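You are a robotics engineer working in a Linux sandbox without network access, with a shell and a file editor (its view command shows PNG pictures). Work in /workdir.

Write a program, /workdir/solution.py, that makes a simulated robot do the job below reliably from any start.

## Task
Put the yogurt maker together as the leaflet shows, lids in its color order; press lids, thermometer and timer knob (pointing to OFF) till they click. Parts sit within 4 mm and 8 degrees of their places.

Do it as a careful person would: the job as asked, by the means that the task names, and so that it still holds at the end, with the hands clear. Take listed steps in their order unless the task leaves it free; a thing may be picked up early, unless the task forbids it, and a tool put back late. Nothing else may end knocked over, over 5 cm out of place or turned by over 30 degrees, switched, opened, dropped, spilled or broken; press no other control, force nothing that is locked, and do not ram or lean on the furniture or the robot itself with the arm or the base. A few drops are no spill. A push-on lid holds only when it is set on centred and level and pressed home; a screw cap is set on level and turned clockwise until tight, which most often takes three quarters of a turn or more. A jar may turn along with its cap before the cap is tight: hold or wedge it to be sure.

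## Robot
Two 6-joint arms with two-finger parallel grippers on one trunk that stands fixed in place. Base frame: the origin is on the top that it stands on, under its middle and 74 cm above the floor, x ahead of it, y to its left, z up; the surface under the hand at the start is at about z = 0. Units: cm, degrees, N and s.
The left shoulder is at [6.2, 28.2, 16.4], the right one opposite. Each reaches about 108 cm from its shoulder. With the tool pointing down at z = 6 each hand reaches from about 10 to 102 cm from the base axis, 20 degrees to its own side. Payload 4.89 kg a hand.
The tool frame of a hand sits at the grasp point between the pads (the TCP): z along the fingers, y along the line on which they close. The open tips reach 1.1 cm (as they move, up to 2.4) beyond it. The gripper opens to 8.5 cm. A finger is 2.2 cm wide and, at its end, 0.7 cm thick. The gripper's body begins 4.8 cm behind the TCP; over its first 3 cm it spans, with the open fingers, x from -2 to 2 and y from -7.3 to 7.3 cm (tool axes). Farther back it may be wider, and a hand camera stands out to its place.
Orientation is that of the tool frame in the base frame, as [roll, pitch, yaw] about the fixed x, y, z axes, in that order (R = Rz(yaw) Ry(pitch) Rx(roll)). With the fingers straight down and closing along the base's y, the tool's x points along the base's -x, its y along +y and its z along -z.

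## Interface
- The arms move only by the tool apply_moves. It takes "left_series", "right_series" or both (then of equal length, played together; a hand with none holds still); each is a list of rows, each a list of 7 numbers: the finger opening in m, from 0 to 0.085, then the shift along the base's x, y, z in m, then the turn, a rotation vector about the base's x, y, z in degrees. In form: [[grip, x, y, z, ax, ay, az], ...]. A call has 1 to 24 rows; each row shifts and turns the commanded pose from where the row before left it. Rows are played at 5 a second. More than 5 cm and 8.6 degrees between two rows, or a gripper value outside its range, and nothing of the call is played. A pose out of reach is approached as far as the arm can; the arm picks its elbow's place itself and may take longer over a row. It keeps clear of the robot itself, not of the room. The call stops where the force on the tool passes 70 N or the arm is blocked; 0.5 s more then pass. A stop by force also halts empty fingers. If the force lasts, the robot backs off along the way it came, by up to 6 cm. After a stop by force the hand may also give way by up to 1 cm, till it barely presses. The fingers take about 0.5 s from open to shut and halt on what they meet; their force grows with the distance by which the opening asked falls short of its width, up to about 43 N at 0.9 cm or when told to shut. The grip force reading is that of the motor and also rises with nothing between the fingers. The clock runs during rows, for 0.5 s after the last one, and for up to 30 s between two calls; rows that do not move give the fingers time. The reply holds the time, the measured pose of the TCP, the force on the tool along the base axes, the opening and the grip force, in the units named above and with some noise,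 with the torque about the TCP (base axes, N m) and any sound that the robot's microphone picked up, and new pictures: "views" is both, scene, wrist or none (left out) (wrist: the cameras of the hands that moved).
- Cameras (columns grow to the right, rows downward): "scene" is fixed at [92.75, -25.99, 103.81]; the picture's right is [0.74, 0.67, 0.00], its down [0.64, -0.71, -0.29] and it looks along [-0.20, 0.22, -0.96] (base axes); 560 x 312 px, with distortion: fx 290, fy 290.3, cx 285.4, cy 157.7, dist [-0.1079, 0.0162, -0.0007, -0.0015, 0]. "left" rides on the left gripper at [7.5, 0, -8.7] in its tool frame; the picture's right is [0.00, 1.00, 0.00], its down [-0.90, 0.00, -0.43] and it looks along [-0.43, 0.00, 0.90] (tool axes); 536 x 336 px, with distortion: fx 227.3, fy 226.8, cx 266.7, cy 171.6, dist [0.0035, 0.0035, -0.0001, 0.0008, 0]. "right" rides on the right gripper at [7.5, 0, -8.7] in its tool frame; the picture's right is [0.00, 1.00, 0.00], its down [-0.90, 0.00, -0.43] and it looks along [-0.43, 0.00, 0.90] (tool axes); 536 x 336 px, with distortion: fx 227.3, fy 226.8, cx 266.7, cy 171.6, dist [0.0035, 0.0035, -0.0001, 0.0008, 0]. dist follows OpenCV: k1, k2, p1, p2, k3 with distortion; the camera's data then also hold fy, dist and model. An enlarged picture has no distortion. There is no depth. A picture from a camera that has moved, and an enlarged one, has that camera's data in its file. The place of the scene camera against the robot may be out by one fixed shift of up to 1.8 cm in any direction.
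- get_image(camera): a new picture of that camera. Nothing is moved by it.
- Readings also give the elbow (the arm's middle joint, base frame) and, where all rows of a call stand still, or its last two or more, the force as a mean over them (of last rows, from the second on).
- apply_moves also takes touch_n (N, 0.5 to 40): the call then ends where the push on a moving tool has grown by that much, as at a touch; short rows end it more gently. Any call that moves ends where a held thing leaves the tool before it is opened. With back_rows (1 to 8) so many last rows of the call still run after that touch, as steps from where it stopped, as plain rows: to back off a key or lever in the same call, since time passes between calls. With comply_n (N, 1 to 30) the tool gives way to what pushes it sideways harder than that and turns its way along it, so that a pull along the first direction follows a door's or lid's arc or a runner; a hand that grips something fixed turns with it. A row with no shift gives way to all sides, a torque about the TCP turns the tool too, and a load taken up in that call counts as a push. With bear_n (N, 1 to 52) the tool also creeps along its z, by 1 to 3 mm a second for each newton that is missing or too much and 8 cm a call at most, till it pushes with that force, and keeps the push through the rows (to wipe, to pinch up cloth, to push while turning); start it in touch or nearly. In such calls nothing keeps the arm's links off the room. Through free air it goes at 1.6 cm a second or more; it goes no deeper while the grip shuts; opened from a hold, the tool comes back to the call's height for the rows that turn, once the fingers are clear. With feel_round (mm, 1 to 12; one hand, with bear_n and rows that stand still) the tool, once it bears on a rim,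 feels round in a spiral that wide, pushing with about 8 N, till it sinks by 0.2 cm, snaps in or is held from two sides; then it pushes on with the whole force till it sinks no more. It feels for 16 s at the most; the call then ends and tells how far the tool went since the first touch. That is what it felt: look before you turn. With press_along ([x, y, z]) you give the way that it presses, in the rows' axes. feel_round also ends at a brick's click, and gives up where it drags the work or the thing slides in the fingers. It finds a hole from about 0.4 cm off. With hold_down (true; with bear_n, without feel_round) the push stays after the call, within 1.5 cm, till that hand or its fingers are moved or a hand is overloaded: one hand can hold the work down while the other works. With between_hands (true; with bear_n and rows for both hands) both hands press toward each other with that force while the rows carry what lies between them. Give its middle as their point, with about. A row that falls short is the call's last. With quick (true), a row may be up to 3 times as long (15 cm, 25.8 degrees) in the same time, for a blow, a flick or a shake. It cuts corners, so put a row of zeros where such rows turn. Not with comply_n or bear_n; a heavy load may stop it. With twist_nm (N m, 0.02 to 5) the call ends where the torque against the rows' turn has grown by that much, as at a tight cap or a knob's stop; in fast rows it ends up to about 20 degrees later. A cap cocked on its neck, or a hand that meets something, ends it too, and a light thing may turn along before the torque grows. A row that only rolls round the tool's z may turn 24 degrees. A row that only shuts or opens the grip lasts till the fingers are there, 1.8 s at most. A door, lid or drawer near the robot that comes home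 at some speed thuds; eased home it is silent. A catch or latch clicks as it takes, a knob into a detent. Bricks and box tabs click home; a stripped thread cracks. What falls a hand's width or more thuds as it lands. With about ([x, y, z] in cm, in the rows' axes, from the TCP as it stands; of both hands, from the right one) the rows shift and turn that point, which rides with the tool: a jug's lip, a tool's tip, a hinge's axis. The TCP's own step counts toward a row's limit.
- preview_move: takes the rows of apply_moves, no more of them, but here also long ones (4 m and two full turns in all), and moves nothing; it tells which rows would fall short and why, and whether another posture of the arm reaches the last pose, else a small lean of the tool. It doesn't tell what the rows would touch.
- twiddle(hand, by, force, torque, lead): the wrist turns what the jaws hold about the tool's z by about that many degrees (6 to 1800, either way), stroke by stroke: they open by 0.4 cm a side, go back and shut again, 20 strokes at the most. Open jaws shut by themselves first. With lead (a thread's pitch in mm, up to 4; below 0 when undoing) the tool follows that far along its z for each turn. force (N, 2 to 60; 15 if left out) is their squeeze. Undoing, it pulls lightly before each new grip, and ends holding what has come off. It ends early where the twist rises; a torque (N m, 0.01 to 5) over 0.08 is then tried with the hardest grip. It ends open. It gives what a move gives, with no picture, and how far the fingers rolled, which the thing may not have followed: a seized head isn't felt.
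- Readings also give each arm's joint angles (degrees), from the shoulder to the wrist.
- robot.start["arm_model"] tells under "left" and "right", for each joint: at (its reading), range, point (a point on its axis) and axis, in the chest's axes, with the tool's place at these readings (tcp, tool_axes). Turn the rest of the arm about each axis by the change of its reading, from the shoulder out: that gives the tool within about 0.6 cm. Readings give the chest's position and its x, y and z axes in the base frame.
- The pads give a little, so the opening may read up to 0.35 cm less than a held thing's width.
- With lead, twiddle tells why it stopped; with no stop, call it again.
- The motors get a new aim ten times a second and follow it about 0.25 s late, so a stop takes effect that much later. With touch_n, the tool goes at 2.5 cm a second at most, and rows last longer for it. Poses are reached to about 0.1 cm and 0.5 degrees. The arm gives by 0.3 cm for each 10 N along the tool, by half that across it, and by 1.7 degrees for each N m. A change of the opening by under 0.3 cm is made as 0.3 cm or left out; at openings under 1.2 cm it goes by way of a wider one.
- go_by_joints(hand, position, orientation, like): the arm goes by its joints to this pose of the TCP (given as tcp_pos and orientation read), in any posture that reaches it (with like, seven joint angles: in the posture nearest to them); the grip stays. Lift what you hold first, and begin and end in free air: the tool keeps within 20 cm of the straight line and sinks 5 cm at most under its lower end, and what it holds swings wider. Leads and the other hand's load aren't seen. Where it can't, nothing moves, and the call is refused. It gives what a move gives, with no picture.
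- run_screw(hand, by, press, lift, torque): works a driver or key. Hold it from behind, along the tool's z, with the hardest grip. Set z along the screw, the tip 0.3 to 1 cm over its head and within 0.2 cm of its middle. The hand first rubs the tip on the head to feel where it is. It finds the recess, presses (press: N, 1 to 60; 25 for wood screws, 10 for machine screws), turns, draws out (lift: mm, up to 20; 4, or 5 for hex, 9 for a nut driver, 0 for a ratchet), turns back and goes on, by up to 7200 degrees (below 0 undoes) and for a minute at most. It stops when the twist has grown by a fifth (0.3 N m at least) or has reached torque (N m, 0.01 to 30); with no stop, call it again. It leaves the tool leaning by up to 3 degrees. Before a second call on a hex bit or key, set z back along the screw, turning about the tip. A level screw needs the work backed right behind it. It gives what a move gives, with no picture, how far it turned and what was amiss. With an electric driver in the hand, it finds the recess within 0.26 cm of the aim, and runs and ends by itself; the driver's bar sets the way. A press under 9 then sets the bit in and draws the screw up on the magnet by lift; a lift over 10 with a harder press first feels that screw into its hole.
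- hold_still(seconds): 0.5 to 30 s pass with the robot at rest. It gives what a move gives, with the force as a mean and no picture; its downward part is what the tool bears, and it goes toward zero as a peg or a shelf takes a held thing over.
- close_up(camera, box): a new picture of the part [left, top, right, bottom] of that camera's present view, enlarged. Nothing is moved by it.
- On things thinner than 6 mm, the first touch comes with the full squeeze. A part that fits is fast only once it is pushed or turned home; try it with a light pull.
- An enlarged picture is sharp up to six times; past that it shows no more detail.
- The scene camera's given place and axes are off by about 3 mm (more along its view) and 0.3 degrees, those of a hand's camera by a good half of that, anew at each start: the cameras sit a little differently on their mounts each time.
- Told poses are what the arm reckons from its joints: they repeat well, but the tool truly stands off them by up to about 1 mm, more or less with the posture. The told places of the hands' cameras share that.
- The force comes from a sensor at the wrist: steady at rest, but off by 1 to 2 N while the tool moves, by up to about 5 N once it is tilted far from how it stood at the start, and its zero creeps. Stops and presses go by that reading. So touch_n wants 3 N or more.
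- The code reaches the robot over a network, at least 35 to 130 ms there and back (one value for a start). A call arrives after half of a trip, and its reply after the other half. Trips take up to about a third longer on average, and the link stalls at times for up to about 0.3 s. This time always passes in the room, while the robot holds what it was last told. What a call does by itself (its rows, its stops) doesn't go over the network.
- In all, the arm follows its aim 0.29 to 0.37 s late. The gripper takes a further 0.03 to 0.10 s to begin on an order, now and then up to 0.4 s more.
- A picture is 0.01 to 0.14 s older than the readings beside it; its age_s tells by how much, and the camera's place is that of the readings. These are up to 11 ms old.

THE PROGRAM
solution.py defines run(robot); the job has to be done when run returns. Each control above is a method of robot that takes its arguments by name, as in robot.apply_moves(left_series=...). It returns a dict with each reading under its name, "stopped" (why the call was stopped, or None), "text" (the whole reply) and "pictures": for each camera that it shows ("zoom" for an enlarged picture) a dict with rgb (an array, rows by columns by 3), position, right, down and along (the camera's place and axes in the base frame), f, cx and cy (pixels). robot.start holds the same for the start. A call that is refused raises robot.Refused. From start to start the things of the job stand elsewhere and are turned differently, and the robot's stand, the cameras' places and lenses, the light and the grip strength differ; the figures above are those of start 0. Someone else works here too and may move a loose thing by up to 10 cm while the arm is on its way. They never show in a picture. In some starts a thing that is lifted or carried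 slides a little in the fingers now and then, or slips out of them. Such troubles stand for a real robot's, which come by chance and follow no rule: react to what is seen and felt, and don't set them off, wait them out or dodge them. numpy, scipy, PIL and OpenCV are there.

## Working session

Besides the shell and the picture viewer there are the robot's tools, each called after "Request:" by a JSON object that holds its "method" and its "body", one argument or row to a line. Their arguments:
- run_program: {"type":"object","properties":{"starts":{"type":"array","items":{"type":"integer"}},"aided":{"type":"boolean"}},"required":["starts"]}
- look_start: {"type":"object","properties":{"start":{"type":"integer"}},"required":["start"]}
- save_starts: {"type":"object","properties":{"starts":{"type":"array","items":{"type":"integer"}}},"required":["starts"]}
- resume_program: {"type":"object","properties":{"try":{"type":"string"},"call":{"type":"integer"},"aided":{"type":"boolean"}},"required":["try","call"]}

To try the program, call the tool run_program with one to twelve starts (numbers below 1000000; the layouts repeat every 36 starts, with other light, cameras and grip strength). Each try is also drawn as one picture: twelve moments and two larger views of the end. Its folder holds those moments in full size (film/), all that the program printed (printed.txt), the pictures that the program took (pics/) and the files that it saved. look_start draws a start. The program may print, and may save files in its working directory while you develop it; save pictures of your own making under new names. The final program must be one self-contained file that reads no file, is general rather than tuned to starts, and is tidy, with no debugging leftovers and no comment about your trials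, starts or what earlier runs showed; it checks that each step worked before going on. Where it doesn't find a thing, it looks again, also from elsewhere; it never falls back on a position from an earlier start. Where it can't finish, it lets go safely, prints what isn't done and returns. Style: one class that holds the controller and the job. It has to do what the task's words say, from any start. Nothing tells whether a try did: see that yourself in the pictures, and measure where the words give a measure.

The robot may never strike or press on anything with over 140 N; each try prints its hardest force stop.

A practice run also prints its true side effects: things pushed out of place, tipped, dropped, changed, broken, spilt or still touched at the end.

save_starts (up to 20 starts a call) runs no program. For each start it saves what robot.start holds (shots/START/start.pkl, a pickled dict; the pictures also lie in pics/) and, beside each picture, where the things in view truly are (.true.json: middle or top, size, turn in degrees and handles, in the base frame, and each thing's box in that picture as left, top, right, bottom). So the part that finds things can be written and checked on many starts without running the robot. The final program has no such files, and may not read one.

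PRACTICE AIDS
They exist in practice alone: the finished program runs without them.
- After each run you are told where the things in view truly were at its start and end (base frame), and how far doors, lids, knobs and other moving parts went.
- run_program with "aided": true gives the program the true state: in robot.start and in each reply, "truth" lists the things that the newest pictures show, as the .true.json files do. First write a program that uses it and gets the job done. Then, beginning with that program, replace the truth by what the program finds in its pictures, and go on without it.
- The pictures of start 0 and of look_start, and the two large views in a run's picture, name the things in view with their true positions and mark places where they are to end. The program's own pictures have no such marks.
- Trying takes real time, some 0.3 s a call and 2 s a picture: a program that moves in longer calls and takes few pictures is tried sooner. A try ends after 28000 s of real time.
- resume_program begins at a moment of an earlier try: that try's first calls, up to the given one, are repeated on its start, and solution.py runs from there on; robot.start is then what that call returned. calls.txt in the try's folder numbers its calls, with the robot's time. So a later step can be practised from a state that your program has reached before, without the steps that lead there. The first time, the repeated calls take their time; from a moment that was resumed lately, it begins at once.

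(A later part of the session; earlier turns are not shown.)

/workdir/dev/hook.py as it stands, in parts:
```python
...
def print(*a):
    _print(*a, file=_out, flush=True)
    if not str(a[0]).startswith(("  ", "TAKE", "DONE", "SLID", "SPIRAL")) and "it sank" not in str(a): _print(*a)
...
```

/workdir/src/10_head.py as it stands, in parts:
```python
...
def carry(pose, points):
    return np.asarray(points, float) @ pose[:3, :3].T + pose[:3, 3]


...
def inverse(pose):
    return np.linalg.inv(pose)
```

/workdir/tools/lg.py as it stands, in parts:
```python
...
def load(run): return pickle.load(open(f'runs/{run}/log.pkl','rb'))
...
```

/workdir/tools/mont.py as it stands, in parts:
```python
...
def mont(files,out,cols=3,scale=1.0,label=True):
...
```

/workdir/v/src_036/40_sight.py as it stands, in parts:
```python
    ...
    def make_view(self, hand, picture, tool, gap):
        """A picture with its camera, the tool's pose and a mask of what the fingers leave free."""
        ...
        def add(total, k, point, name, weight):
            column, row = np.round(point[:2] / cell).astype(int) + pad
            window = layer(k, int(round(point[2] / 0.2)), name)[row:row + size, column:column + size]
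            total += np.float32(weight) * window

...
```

Request:
{"method": "run_program", "body": {
  "starts": [2,14,28,15],
  "aided": true
}}

```text
start 2: the program ran to its end; ended at 1367 s after 609 calls; force stops 0; side effects: yog jar0 broken; yog jar4 broken; picture: runs/037_start2/film.png
truly, at the start (base frame, cm): yogurt maker base middle [57.5, -5.7, 2.9], turned 86.0 degrees; jar rack middle [49.5, -33.6, 2.8], turned 85.0 degrees; yogurt jar middle [69.2, -43.0, 3.9], turned 85.0 degrees; yogurt jar middle [61.3, -42.4, 3.9], turned 85.0 degrees; yogurt jar middle [69.9, -35.1, 3.9], turned 85.0 degrees; yogurt jar middle [62.0, -34.5, 3.9], turned 85.0 degrees; yogurt jar middle [70.5, -27.3, 3.9], turned 85.0 degrees; yogurt jar middle [61.7, -27.5, 3.9], turned 23.0 degrees; clear cover middle [49.9, 22.7, 4.4], turned 91.0 degrees; red jar lid middle [62.8, 22.0, 1.1], turned 91.0 degrees; red jar lid middle [70.4, 30.2, 1.1], turned 91.0 degrees; yellow jar lid middle [70.8, 14.2, 1.1], turned 91.0 degrees; yellow jar lid middle [62.6, 30.0, 1.1], turned 91.0 degrees; blue jar lid middle [70.6, 22.2, 1.1], turned 91.0 degrees; blue jar lid middle [63.0, 14.0, 1.1], turned 91.0 degrees; dial thermometer middle [68.5, 36.4, 2.2], turned 107.0 degrees
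truly, at the end (base frame, cm): yogurt maker base middle [57.5, -5.7, 2.9], turned 86.0 degrees; jar rack middle [55.4, -5.4, 4.5], turned 86.0 degrees; yogurt jar middle [-353.8, -1174.9, -6073.4], turned 89.0 degrees; yogurt jar middle [51.5, -5.0, 5.6], turned 80.0 degrees; yogurt jar middle [59.2, -5.7, 5.6], turned -165.0 degrees; yogurt jar middle [59.8, 1.4, 5.6], turned 86.0 degrees; yogurt jar middle [-751.2, -1177.3, -6071.9], turned -176.0 degrees; yogurt jar middle [52.1, 2.0, 5.6], turned -101.0 degrees; clear cover middle [49.9, 22.7, 4.4], turned 91.0 degrees; red jar lid middle [62.8, 22.0, 1.1], turned 91.0 degrees; red jar lid middle [70.4, 30.2, 1.1], turned 91.0 degrees; yellow jar lid middle [70.8, 14.2, 1.1], turned 91.0 degrees; yellow jar lid middle [62.6, 30.0, 1.1], turned 91.0 degrees; blue jar lid middle [70.6, 22.2, 1.1], turned 91.0 degrees; blue jar lid middle [63.0, 14.0, 1.1], turned 91.0 degrees; dial thermometer middle [68.5, 36.4, 2.2], turned 107.0 degrees
STAGED drop c100 with 0 fitted
Trying again: the jar slipped out of the fingers
HEARD c151 280.4 ['heard: crash']
STAGED drop c151 with 1 fitted
Trying again: the jar slipped out of the fingers
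NOT SIGHTED jar c168
NOT SIGHTED jar c175
STAGED drop c216 with 2 fitted
Trying again: the jar slipped out of the fingers
NOT SIGHTED jar c240
NOT SIGHTED jar c247
NOT SIGHTED jar c254
HEARD c302 607.9 ['heard: crash']
STAGED drop c302 with 3 fitted
Trying again: the jar slipped out of the fingers
NOT SIGHTED jar c326
NOT SIGHTED jar c333
NOT SIGHTED jar c440
NOT SIGHTED jar c447
NOT SIGHTED jar c482
NOT SIGHTED jar c523
Trying again: the jar is not where it was
NOT SIGHTED jar c540
NOT SIGHTED jar c582
NOT SIGHTED jar c589
Not finished: the jars do not stay in the rack. Not fitted: jar, jar, jar, jar, cover, red lid, red lid, yellow lid, yellow lid, blue lid, blue lid, thermometer.

start 14: the program ran to its end; ended at 1218 s after 521 calls; force stops 0; side effects: none; picture: runs/037_start14/film.png
truly, at the start (base frame, cm): yogurt maker base middle [60.5, 4.4, 2.9], turned 87.0 degrees; jar rack middle [48.6, -23.2, 2.8], turned 90.0 degrees; yogurt jar middle [69.1, -30.9, 3.9], turned 90.0 degrees; yogurt jar middle [61.2, -30.9, 3.9], turned 90.0 degrees; yogurt jar middle [69.0, -23.0, 3.9], turned 90.0 degrees; yogurt jar middle [61.1, -23.0, 3.9], turned 90.0 degrees; yogurt jar middle [69.0, -15.1, 3.9], turned 90.0 degrees; yogurt jar middle [60.4, -16.5, 3.9], turned -2.0 degrees; clear cover middle [49.1, 32.9, 4.4], turned 93.0 degrees; red jar lid middle [62.1, 32.6, 1.1], turned 93.0 degrees; red jar lid middle [69.4, 41.0, 1.1], turned 93.0 degrees; yellow jar lid middle [70.3, 25.1, 1.1], turned 93.0 degrees; yellow jar lid middle [61.6, 40.6, 1.1], turned 93.0 degrees; blue jar lid middle [69.9, 33.0, 1.1], turned 93.0 degrees; blue jar lid middle [62.5, 24.6, 1.1], turned 93.0 degrees; dial thermometer middle [63.3, 47.3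, 2.2], turned -143.0 degrees
truly, at the end (base frame, cm): yogurt maker base middle [60.5, 4.4, 2.9], turned 87.0 degrees; jar rack middle [58.2, 4.4, 4.5], turned -93.0 degrees; yogurt jar middle [69.0, -30.9, 3.9], turned 90.0 degrees; yogurt jar middle [61.1, -30.9, 3.9], turned 90.0 degrees; yogurt jar middle [69.0, -23.0, 3.9], turned 90.0 degrees; yogurt jar middle [61.5, 4.4, 5.9], turned 116.0 degrees; yogurt jar middle [54.8, 12.0, 5.6], turned 86.0 degrees; yogurt jar middle [61.9, -2.5, 5.9], turned 114.0 degrees; clear cover middle [49.1, 32.9, 4.4], turned 93.0 degrees; red jar lid middle [62.1, 32.6, 1.1], turned 93.0 degrees; red jar lid middle [69.4, 41.0, 1.1], turned 93.0 degrees; yellow jar lid middle [70.3, 25.1, 1.1], turned 93.0 degrees; yellow jar lid middle [61.6, 40.6, 1.1], turned 93.0 degrees; blue jar lid middle [69.9, 33.0, 1.1], turned 93.0 degrees; blue jar lid middle [62.5, 24.6, 1.1], turned 93.0 degrees; dial thermometer middle [63.3, 47.3, 2.2], turned -143.0 degrees
STAGED drop c93 with 0 fitted
Trying again: the jar slipped out of the fingers
ORACLE at [-6.62 -4.28  6.1 ] tilt 111 match 0.58
NOT SIGHTED jar c124
Trying again: the jar is not where it was
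NOT SIGHTED jar c141
NOT SIGHTED jar c148
ORACLE at [-6.62 -4.28  6.1 ] tilt 111 match 0.60
NOT SIGHTED jar c170
Trying again: the jar is not where it was
NOT SIGHTED jar c187
STAGED drop c233 with 1 fitted
Trying again: the jar slipped out of the fingers
ORACLE at [ 0.41 -3.2   5.9 ] tilt 56 match 0.75
ORACLE at [-6.56 -3.98  5.9 ] tilt 117 match 0.65
NOT SIGHTED jar c271
Trying again: the jar is not where it was
NOT SIGHTED jar c296
Trying again: the fingers met something at the jar
NOT SIGHTED jar c340
ORACLE at [-6.83 -3.99  5.9 ] tilt 119 match 0.62
NOT SIGHTED jar c362
Trying again: the jar is not where it was
NOT SIGHTED jar c387
ORACLE at [-6.84 -3.99  5.9 ] tilt 119 match 0.57
NOT SIGHTED jar c409
Trying again: the jar is not where it was
NOT SIGHTED jar c441
ORACLE at [-6.84 -3.99  5.9 ] tilt 119 match 0.64
NOT SIGHTED jar c463
Trying again: the jar is not where it was
NOT SIGHTED jar c488
NOT SIGHTED jar c495
ORACLE at [-6.84 -3.98  5.9 ] tilt 119 match 0.63
NOT SIGHTED jar c517
Trying again: the jar is not where it was
Not finished: gave up on the jar. Not fitted: jar, jar, jar, jar, jar, jar, cover, red lid, red lid, yellow lid, yellow lid, blue lid, blue lid, thermometer.

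start 28: the program ran to its end; ended at 2202 s after 924 calls; force stops 0; side effects: none; picture: runs/037_start28/film.png
truly, at the start (base frame, cm): yogurt maker base middle [57.0, 4.2, 2.9], turned 2.0 degrees; jar rack middle [44.3, -23.5, 2.8], turned 90.0 degrees; yogurt jar middle [64.7, -31.3, 3.9], turned 90.0 degrees; yogurt jar middle [56.8, -31.3, 3.9], turned 90.0 degrees; yogurt jar middle [64.7, -23.4, 3.9], turned 90.0 degrees; yogurt jar middle [56.8, -23.4, 3.9], turned 90.0 degrees; yogurt jar middle [64.7, -15.5, 3.9], turned 90.0 degrees; yogurt jar middle [56.8, -15.5, 3.9], turned 90.0 degrees; clear cover middle [44.3, 32.0, 4.4], turned 90.0 degrees; red jar lid middle [57.2, 31.0, 1.1], turned 90.0 degrees; red jar lid middle [65.0, 39.0, 1.1], turned 90.0 degrees; yellow jar lid middle [65.0, 23.0, 1.1], turned 90.0 degrees; yellow jar lid middle [57.2, 39.0, 1.1], turned 90.0 degrees; blue jar lid middle [65.0, 31.0, 1.1], turned 90.0 degrees; blue jar lid middle [57.2, 23.0, 1.1], turned 90.0 degrees; dial thermometer middle [62.3, 45.8, 3.4], turned 90.0 degrees
truly, at the end (base frame, cm): yogurt maker base middle [57.0, 4.2, 2.9], turned 2.0 degrees; jar rack middle [57.0, 6.5, 4.5], turned 2.0 degrees; yogurt jar middle [64.0, 10.7, 5.6], turned 140.0 degrees; yogurt jar middle [44.6, -23.8, 2.9], turned 180.0 degrees; yogurt jar middle [56.8, 10.3, 5.6], turned 88.0 degrees; yogurt jar middle [50.0, 2.3, 5.6], turned -174.0 degrees; yogurt jar middle [49.6, 10.1, 5.6], turned 86.0 degrees; yogurt jar middle [49.2, -9.1, 2.4], turned 91.0 degrees; clear cover middle [44.3, 32.0, 4.4], turned 90.0 degrees; red jar lid middle [57.2, 31.0, 1.1], turned 90.0 degrees; red jar lid middle [65.0, 39.0, 1.1], turned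 90.0 degrees; yellow jar lid middle [65.0, 23.0, 1.1], turned 90.0 degrees; yellow jar lid middle [57.2, 39.0, 1.1], turned 90.0 degrees; blue jar lid middle [65.0, 31.0, 1.1], turned 90.0 degrees; blue jar lid middle [57.2, 23.0, 1.1], turned 90.0 degrees; dial thermometer middle [62.3, 45.8, 3.4], turned 90.0 degrees
STAGED drop c91 with 0 fitted
Trying again: the jar slipped out of the fingers
STAGED drop c146 with 1 fitted
Trying again: the jar slipped out of the fingers
NOT SIGHTED jar c163
NOT SIGHTED jar c170
NOT SIGHTED jar c184
ORACLE at [  6.09 -16.87   3.3 ] tilt 68 match 0.76
Trying again: the jar is not where it was
NOT SIGHTED jar c228
NOT SIGHTED jar c235
ORACLE at [  6.09 -16.87   3.3 ] tilt 68 match 0.76
STAGED drop c287 with 2 fitted
Trying again: the jar slipped out of the fingers
NOT SIGHTED jar c318
ORACLE at [ 7.21 -3.09  5.9 ] tilt 56 match 0.73
Trying again: something is in the hand's way
NOT SIGHTED jar c417
NOT SIGHTED jar c424
NOT SIGHTED jar c438
ORACLE at [  6.09 -16.87   3.3 ] tilt 68 match 0.72
STAGED drop c537 with 3 fitted
Trying again: the jar slipped out of the fingers
NOT SIGHTED jar c554
NOT SIGHTED jar c568
ORACLE at [  6.12 -16.86   3.3 ] tilt 68 match 0.76
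Trying again: the fingers met something at the jar
Trying again: the fingers met something at the jar
Trying again: the fingers met something at the jar
NOT SIGHTED jar c786
Trying again: the fingers met something at the jar
Trying again: the fingers met something at the jar
Trying again: the fingers met something at the jar
NOT SIGHTED jar c900
Trying again: the fingers met something at the jar
Not finished: gave up on the jar. Not fitted: jar, jar, cover, red lid, red lid, yellow lid, yellow lid, blue lid, blue lid, thermometer.

start 15: the program ran to its end; ended at 1422 s after 661 calls; force stops 0; side effects: none; picture: runs/037_start15/film.png
truly, at the start (base frame, cm): yogurt maker base middle [48.0, 3.5, 2.9], turned -87.0 degrees; jar rack middle [39.7, -27.4, 2.8], turned 96.0 degrees; yogurt jar middle [60.8, -33.2, 3.9], turned 96.0 degrees; yogurt jar middle [52.9, -34.0, 3.9], turned 96.0 degrees; yogurt jar middle [58.9, -24.8, 3.9], turned -149.0 degrees; yogurt jar middle [52.2, -26.1, 3.9], turned 96.0 degrees; yogurt jar middle [59.3, -17.5, 3.9], turned 96.0 degrees; yogurt jar middle [51.4, -18.3, 3.9], turned 96.0 degrees; clear cover middle [39.3, 32.0, 4.4], turned 90.0 degrees; red jar lid middle [52.2, 31.0, 1.1], turned 90.0 degrees; red jar lid middle [60.0, 39.0, 1.1], turned 90.0 degrees; yellow jar lid middle [60.0, 23.0, 1.1], turned 90.0 degrees; yellow jar lid middle [51.5, 40.6, 1.1], turned -3.0 degrees; blue jar lid middle [60.0, 31.0, 1.1], turned 90.0 degrees; blue jar lid middle [52.2, 23.0, 1.1], turned 90.0 degrees; dial thermometer middle [57.3, 45.8, 3.4], turned 90.0 degrees
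truly, at the end (base frame, cm): yogurt maker base middle [48.0, 3.5, 2.9], turned -87.0 degrees; jar rack middle [50.1, 3.8, 4.5], turned 93.0 degrees; yogurt jar middle [46.7, -3.7, 5.6], turned -109.0 degrees; yogurt jar middle [54.0, 4.0, 5.6], turned -36.0 degrees; yogurt jar middle [53.6, 11.1, 5.6], turned -1.0 degrees; yogurt jar middle [46.3, 3.5, 5.6], turned 3.0 degrees; yogurt jar middle [45.9, 10.7, 5.6], turned 10.0 degrees; yogurt jar middle [54.4, -3.2, 5.6], turned 0.0 degrees; clear cover middle [39.3, 32.0, 4.4], turned 90.0 degrees; red jar lid middle [52.2, 31.0, 1.1], turned 90.0 degrees; red jar lid middle [60.0, 39.0, 1.1], turned 90.0 degrees; yellow jar lid middle [60.0, 23.0, 1.1], turned 90.0 degrees; yellow jar lid middle [51.5, 40.6, 1.1], turned -3.0 degrees; blue jar lid middle [60.0, 31.0, 1.1], turned 90.0 degrees; blue jar lid middle [52.2, 23.0, 1.1], turned 90.0 degrees; dial thermometer middle [57.3, 45.8, 3.4], turned 90.0 degrees
STAGED drop c97 with 0 fitted
Trying again: the jar slipped out of the fingers
HEARD c163 311.6 ['heard: thud']
STAGED drop c163 with 1 fitted
Trying again: the jar slipped out of the fingers
NOT SIGHTED jar c187
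NOT SIGHTED jar c194
NOT SIGHTED jar c201
ORACLE at [15.21  6.92  4.  ] tilt 26 match 0.87
STAGED drop c264 with 2 fitted
Trying again: the jar slipped out of the fingers
NOT SIGHTED jar c288
ORACLE at [ 6.23 -4.13  6.2 ] tilt 44 match 0.74
STAGED drop c394 with 3 fitted
Trying again: the jar slipped out of the fingers
NOT SIGHTED jar c418
NOT SIGHTED jar c425
ORACLE at [6.33 3.68 5.9 ] tilt 56 match 0.69
HEARD c536 1150.6 ['heard: thud']
STAGED drop c536 with 4 fitted
Trying again: the jar slipped out of the fingers
NOT SIGHTED jar c560
Not finished: practice ends here. Not fitted: cover, red lid, red lid, yellow lid, yellow lid, blue lid, blue lid, thermometer.
```

```bash
cd /workdir; cat >> tools/off.py <<'E'
def mk(j,vs):
    out=[]
    for v in vs:
        w=j.make_view(v['hand'],v['picture'],v['tool'],v['gap']); w.pose=v['pose']; w.free=np.unpackbits(v['free'])[:w.free.size].reshape(w.free.shape); out.append(w)
    return out
def oddsets(pattern='runs/03[7-9]_*'):
    out,seen=[],set()
    for f in sorted(glob.glob(pattern+'/sets.pkl')):
        for e in pickle.load(open(f,'rb')):
            for o in e['odd']:
                key=(f,tuple(np.round(o['true']['centre'])))
                if key not in seen: seen.add(key); out.append((f[5:-9],e,o))
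    return out
E
cat > /tmp/t4.py <<'E'
exec(open('tools/off.py').read())
j=J(); ims=[]
for name,e,o in oddsets():
    V=mk(j,o['near']); print(name,carry(inverse(e['base']),o['true']['centre']),o['true']['tilt'],o['pose'][:3,3])
    im=V[1].rgb[...,::-1].astype(np.uint8); ims.append(im[:,70:-70])
mont(ims,'v/a.png',5,0.75)
E
python3 /tmp/t4.py
```

```text
037_start14 [-6.62 -4.28  6.1 ] 111 [62.34  0.97  7.51]
037_start14 [ 0.41 -3.2   5.9 ] 56 [64.35  4.6   4.03]
037_start15 [15.21  6.92  4.  ] 26 [ 58.09 -12.88   1.  ]
037_start15 [ 6.23 -4.13  6.2 ] 44 [47.14 -5.22  3.73]
037_start15 [6.33 3.68 5.9 ] 56 [54.38 -5.57  4.01]
037_start28 [  6.09 -16.87   3.3 ] 68 [63.74 -7.08  2.14]
037_start28 [ 7.21 -3.09  5.9 ] 56 [64.67  0.6   4.02]
```

View /workdir/v/a.png

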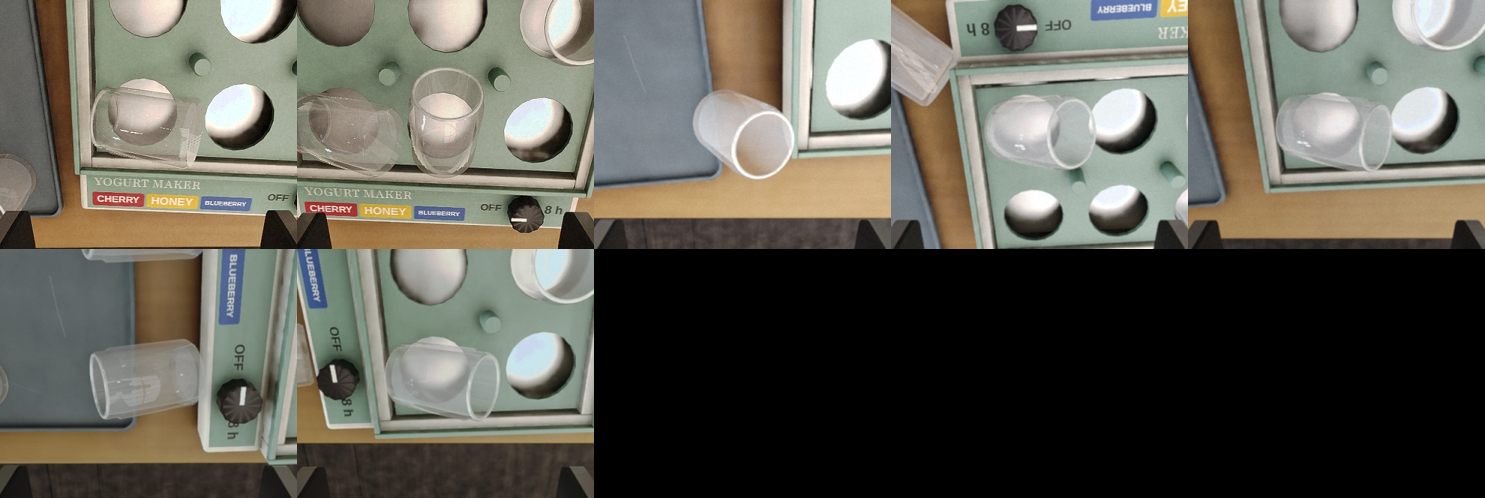

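```bash
cd /workdir; wc -l src/*.py; cat src/10_head.py src/20_move.py
```

```text
  151 src/10_head.py
  120 src/20_move.py
  155 src/30_shapes.py
  232 src/40_sight.py
  245 src/45_find.py
  351 src/50_job.py
 1254 total
"""Puts the yogurt maker together: knob, rack, jars, lids, cover, thermometer.

The hand cameras find each part by its known outline. A held part is measured in
the fingers and its seat is measured below it before the part is set down.
Lengths are in cm, angles in degrees, poses are 4 x 4 matrices.
"""
from itertools import cycle
from types import SimpleNamespace

import cv2
import numpy as np
from scipy.ndimage import gaussian_filter1d
from scipy.optimize import least_squares
from scipy.spatial.transform import Rotation

UP = np.array([0.0, 0.0, 1.0])
SIDE = {"left": 1, "right": -1}
OTHER = {"left": "right", "right": "left"}
ARM_AXIS = np.array([6.2, 42.0])

# The base's frame has its origin under the middle of the well, with x to the
# right and y to the back for someone who faces the panel.
TRAY_Z, WELL_Z, PANEL_Z, LEDGE_Z, RIM_Z = 0.5, 2.2, 4.0, 5.0, 5.7
SHAFT = (7.45, -10.8)
LABELS = {"red": (-11.0, -6.65), "yellow": (-6.42, -2.07), "blue": (-1.83, 2.53)}
PANEL_EDGES = [((a + 0.3, -10.9, b - 0.3, -10.9), (0, 1), colour) for colour, (a, b) in LABELS.items()] + [
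    ((-11, -12.1, -11, -11.2), (-1, 0), "red"), ((2.53, -12.1, 2.53, -11.2), (1, 0), "blue"),
    ((-11, -9.1, 11, -9.1), (0, 1), "dark"), ((3, -12.41, 11, -12.41), (0, -1), "dark"),
    ((-11.4, -10.8, -11.4, -9.3), (-1, 0), "dark"), ((11.4, -12.2, 11.4, -9.3), (1, 0), "dark")]
LIDS = {colour + " lid": colour for colour in LABELS}
HOLES = [(x, y) for x in (-7.2, 0.0, 7.2) for y in (3.9, -3.9)]
PIN_R, SHAFT_H = 0.2, 0.9
HOLE_R, PLATE_H, PLATE_T, POST_H = 2.54, 2.21, 0.28, 4.6
KNOB_R, KNOB_H = 1.37, 1.75
JAR_R, JAR_H, MOUTH_R, LIP_R, HOLLOW_R, BOTTOM_T = 2.4, 6.8, 2.063, 0.093, 2.1, 0.41
LID_R, LID_H, LID_SINK = 2.63, 1.24, 0.9
COVER_H, HANDLE_R, HANDLE_H = 5.55, 1.44, 7.65
GROMMET_X, GROMMET_R, GROMMET_H = 7.2, 0.88, 6.0
HEAD_R, HEAD_H, STEM_R, STEM_L, NEEDLE_AT = 1.7, 1.26, 0.16, 3.75, 166.0
HOLDER_R, HOLDER_H, BORE_R = 0.8, 4.3, 0.255

# Width between the pads, opening, and heights of the finger tips and of the part's top.
GRASP = {"knob": (2.7, 4.2, 0.55, KNOB_H), "rack": (2.7, 5.4, 1.1, PLATE_H),
         "jar": (4.8, 6.3, JAR_H - 3.0, JAR_H), "cover": (2.9, 5.0, COVER_H + 0.45, HANDLE_H),
         "thermometer": (3.4, 5.0, -1.1, 0.0), **dict.fromkeys(LIDS, (5.3, 6.6, 0.25, LID_H))}
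STOCK = {"right": {"rack": 1, "jar": 6, "knob": 1},
         "left": {"cover": 1, **dict.fromkeys(LIDS, 2), "thermometer": 1, "holder": 1}}
# How far a part overlaps what it goes onto.
ENTRY = {"knob": SHAFT_H, "rack": RIM_Z - WELL_Z, "jar": PLATE_H, "cover": RIM_Z - LEDGE_Z, "thermometer": STEM_L,
         **dict.fromkeys(LIDS, 1.0)}
# How far above its seat a part may come to rest, where that is not 0.5.
SLACK = {"cover": 0.25, "thermometer": 2.9}
# The parts that have a socket, and how far below their seat that is.
SOCKET = {"knob": ("shaft", 0.0), "thermometer": ("grommet", HEAD_H)}
ROUND, LARGE, SNAPS = ("jar", *LIDS), ("rack", "cover"), ("knob", "thermometer", *LIDS)
# How far the turn of a part is searched about a guess.
SPIN = {"base": 2, "rack": 2, "cover": 2, "knob": 10, "thermometer": 8}
# Parts that can be stood up again: the radius that they lie on, and the places on
# their axes where they may be held, with their widths there.
TIPPED = {"jar": (JAR_R, [(3.7, 2 * JAR_R), (1.3, 2 * JAR_R), (5.6, 2 * JAR_R - 0.15)]),
          "thermometer": (HEAD_R, [(-0.6, 2 * HEAD_R), (-0.2, 2 * HEAD_R), (-2.8, 2 * STEM_R), (-3.6, 2 * STEM_R)])}
# The share of an outline that has to be found, of clear glass too, and the share that leaves no doubt.
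MATCH, FAINT, SURE = 0.48, 0.4, 0.77
# From where a tray is surveyed: how far ahead of its middle, how far to either side, and how far turned.
VANTAGES = (-6, 4, 0), (2, 8, 25), (-2, 4, -15)
# How far beyond a seat the hand stops to see it past its load.
LOOKOUT = 3.5
STILL, WRIST_RANGE = [0.0] * 6, 165.0

# What is more inside an edge than outside it, as weights of red, green, blue.
TINT = {"any": (0, 0, 0), "light": (0.33, 0.34, 0.33),
        "dark": (-0.33, -0.34, -0.33), "green": (-1, 1, 0), "red": (0.7, -0.7, 0),
        "yellow": (0.4, 0.4, -0.8), "blue": (-0.5, -0.5, 1)}


def turn(axis, angle):
    return Rotation.from_euler(axis, angle, degrees=True).as_matrix()


def frame(position=(0, 0, 0), rotation=None, yaw=0.0):
    pose = np.eye(4)
    pose[:3, :3] = turn("z", yaw) if rotation is None else rotation
    pose[:3, 3] = position
    return pose


def carry(pose, points):
    return np.asarray(points, float) @ pose[:3, :3].T + pose[:3, 3]


def heading(vector):
    return float(np.degrees(np.arctan2(vector[1], vector[0])))


def wrap(angle):
    return (angle + 180.0) % 360.0 - 180.0


def tilt(pose):
    return float(np.degrees(np.arccos(np.clip(pose[2, 2], -1, 1))))


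def tipped(pose):
    return tilt(pose) > 35


def unrolled(pose):
    """A pose, turned about its own z till its y is level."""
    return frame(pose[:3, 3], turn("z", heading(pose[:3, 2])) @ turn("y", tilt(pose)))


def apart(a, b):
    """The level distance between two poses."""
    return float(np.linalg.norm(a[:2, 3] - b[:2, 3]))


def ramp(x, low, high):
    return np.clip((x - low) / (high - low), 0, 1)


def downward(yaw):
    """The tool's rotation with the fingers straight down; at 0 the camera is on the robot's side."""
    return turn("z", yaw) @ np.diag([-1.0, 1.0, -1.0])


def leaning(yaw, lean):
    """The tool's rotation with the wrist leant away from the camera's side."""
    return turn("z", yaw) @ turn("y", lean) @ downward(0)


def tip_reach(gap):
    """How far the finger tips stand beyond the TCP at an opening."""
    return float(np.interp(gap, [0, 3, 5, 6.5, 8.5], [2.42, 2.36, 2.1, 1.77, 1.08]))


def lifted(pose, height):
    return frame((0, 0, height)) @ pose


def backed(tool, distance):
    return tool @ frame((0, 0, -distance))


def nudged(pose, step, axes, pivot):
    """A pose after a step of shift and turn, given in some axes, about a pivot."""
    spin = Rotation.from_rotvec(axes @ step[3:], degrees=True).as_matrix()
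    return frame(pivot + axes @ step[:3] - spin @ pivot, spin) @ pose


def inverse(pose):
    return np.linalg.inv(pose)


class YogurtMakerJob:
    """Controller and job. A step that fails raises RuntimeError and is tried again."""

    def __init__(self, robot):
        self.robot, self.reply, self.hand = robot, robot.start, "right"
        self.grip = {hand: 8.5 for hand in SIDE}
        self.mount = {hand: np.eye(4) for hand in SIDE}
        self.lens = {hand: self.make_view(hand, robot.start["pictures"][hand], self.tool(hand), 8.5) for hand in SIDE}
        self.base = SimpleNamespace(kind="base", pose=frame((57, 0, 0)))
        self.loose, self.fitted, self.emptied = [], [], {hand: [] for hand in SIDE}
        self.vantages = {hand: cycle(VANTAGES) for hand in SIDE}
        self.load, self.snapped, self.snags = None, False, []

    @staticmethod
    def need(condition, trouble):
        if not condition:
            raise RuntimeError(trouble)

    # ---------------------------------------------------------------- moving

    def tool(self, hand=None):
        hand = hand or self.hand
        return frame(self.reply[hand + "_tcp_pos"], turn("xyz", self.reply[hand + "_orientation"]))

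    def gap(self):
        return self.reply[self.hand + "_finger_gap"]

    def force(self):
        return self.reply[self.hand + "_wrist_force"][2]

    def play(self, steps, **options):
        """Plays steps of shift (cm) and turn; tells why they stopped, if they did."""
        rows = [[self.grip[self.hand] / 100, *(float(x) / 100 for x in step[:3]), *map(float, step[3:])]
                for step in steps]
        for first in range(0, len(rows), 24):
            self.reply = self.robot.apply_moves(**{self.hand + "_series": rows[first:first + 24]}, **options)
            self.snapped |= any(line.startswith("heard") and ("snap" in line or "click" in line)
                                for line in self.reply["text"].splitlines())
            if self.load and self.gap() < max(self.load.width - 0.6, 0.4 * self.load.width):
                kind, self.load = self.load.part.kind, None
                raise RuntimeError(f"the {kind} slipped out of the fingers")
            if self.reply["stopped"]:
                break
        return self.reply["stopped"]

    def yaw(self, pose):
        """The yaw of a tool pose, within the turn that the working hand's wrist can make."""
        middle = -15 * SIDE[self.hand]
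        return wrap(heading(pose[:3, 1]) - 90 - middle) + middle

    def strain(self, pose):
        """By how much the wrist would have to turn past its range for a tool pose."""
        ahead, inward = pose[0, 3] - ARM_AXIS[0], ARM_AXIS[1] - SIDE[self.hand] * pose[1, 3]
        swing = np.degrees(np.arctan2(inward, ahead) - np.arcsin(min(1, 13.3 / np.hypot(ahead, inward))))
        return max(0.0, abs(swing + SIDE[self.hand] * self.yaw(pose)) - WRIST_RANGE)

    def steps(self, start, end, pace):
        """A straight way between two poses that keeps the wrist within its range."""
        yaw, shift = self.yaw(start), end[:3, 3] - start[:3, 3]
        spin = self.yaw(end) - yaw
        first = turn("z", -yaw) @ start[:3, :3]
        lean = Rotation.from_matrix(turn("z", -yaw - spin) @ end[:3, :3] @ first.T).as_rotvec(degrees=True)
        count = int(max(np.linalg.norm(shift) / pace, np.hypot(spin, np.linalg.norm(lean)) / 8)) + 1
        way = [Rotation.from_euler("z", yaw + t * spin, degrees=True) * Rotation.from_rotvec(t * lean, degrees=True)
               for t in np.linspace(0, 1, count + 1)]
        return [[*shift / count, *(b * a.inv()).as_rotvec(degrees=True)] for a, b in zip(way, way[1:])]

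    def go(self, *poses, pace=4.0):
        """Moves through free air by way of some poses."""
        steps = []
        for start, end in zip((self.tool(), *poses), poses):
            steps += self.steps(start, end, pace) + [STILL] * 2
        stopped = self.play(steps[:-1])
        self.need(not stopped, f"the arm was stopped: {stopped}")
        self.need(np.linalg.norm(self.tool()[:3, 3] - poses[-1][:3, 3]) < 1.0, "a pose is out of reach")

    def feel(self, goal, force=4.0, pace=0.3):
        """Moves to a pose unless something is touched on the way; tells how much of the way is left."""
        way = goal[:3, 3] - self.tool()[:3, 3]
        self.play(self.steps(self.tool(), goal, pace), touch_n=force)
        return float((goal[:3, 3] - self.tool()[:3, 3]) @ way / max(np.linalg.norm(way), 1e-6))

    def settle(self, goal):
        """Takes out the error that a move has left; the joints make no turns of under half a degree."""
        for _ in range(5):
            step = np.sum(self.steps(self.tool(), goal, 4.0), 0)
            step[3:] *= np.abs(step[3:]) > 0.28
            if np.linalg.norm(step[:3] * (1, 1, 0.4)) < 0.05 and not step[3:].any():
                break
            count = int(max(np.linalg.norm(step[:3]), np.linalg.norm(step[3:]) / 4)) + 1
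            self.play([step / count] * count + [STILL])

    def above(self, tool):
        """A tool pose, raised if need be till the fingers and their load clear all parts."""
        lowest = tool[2, 3] - 3.0
        if self.load:
            lowest = min(lowest, carry(tool @ self.load.held, self.hull(self.load.part.kind))[:, 2].min())
        top = self.obstacles(self.load and self.load.part)[:, 2].max()
        return lifted(tool, max(0.0, max(top, TRAY_Z + JAR_H) + 2.0 - lowest))

    def travel(self, goal):
        """Goes to a pose: up, across above everything, and down by feel."""
        self.go(self.above(self.tool()), self.above(goal))
        if self.tool()[2, 3] > goal[2, 3] + 0.3:
            self.need(self.feel(goal, 5.0, 0.45) < 0.3, "something is in the hand's way")

    def fingers(self, opening):
        self.grip[self.hand] = float(np.clip(opening, 0, 8.5))
        self.play([STILL] * 3)

    def park(self):
        self.travel(frame((48, 42 * SIDE[self.hand], 36), downward(0)))

    def use(self, hand):
        """Makes a hand the working one, with the other out of its way."""
        if hand != self.hand:
            self.park()
            self.hand = hand
```

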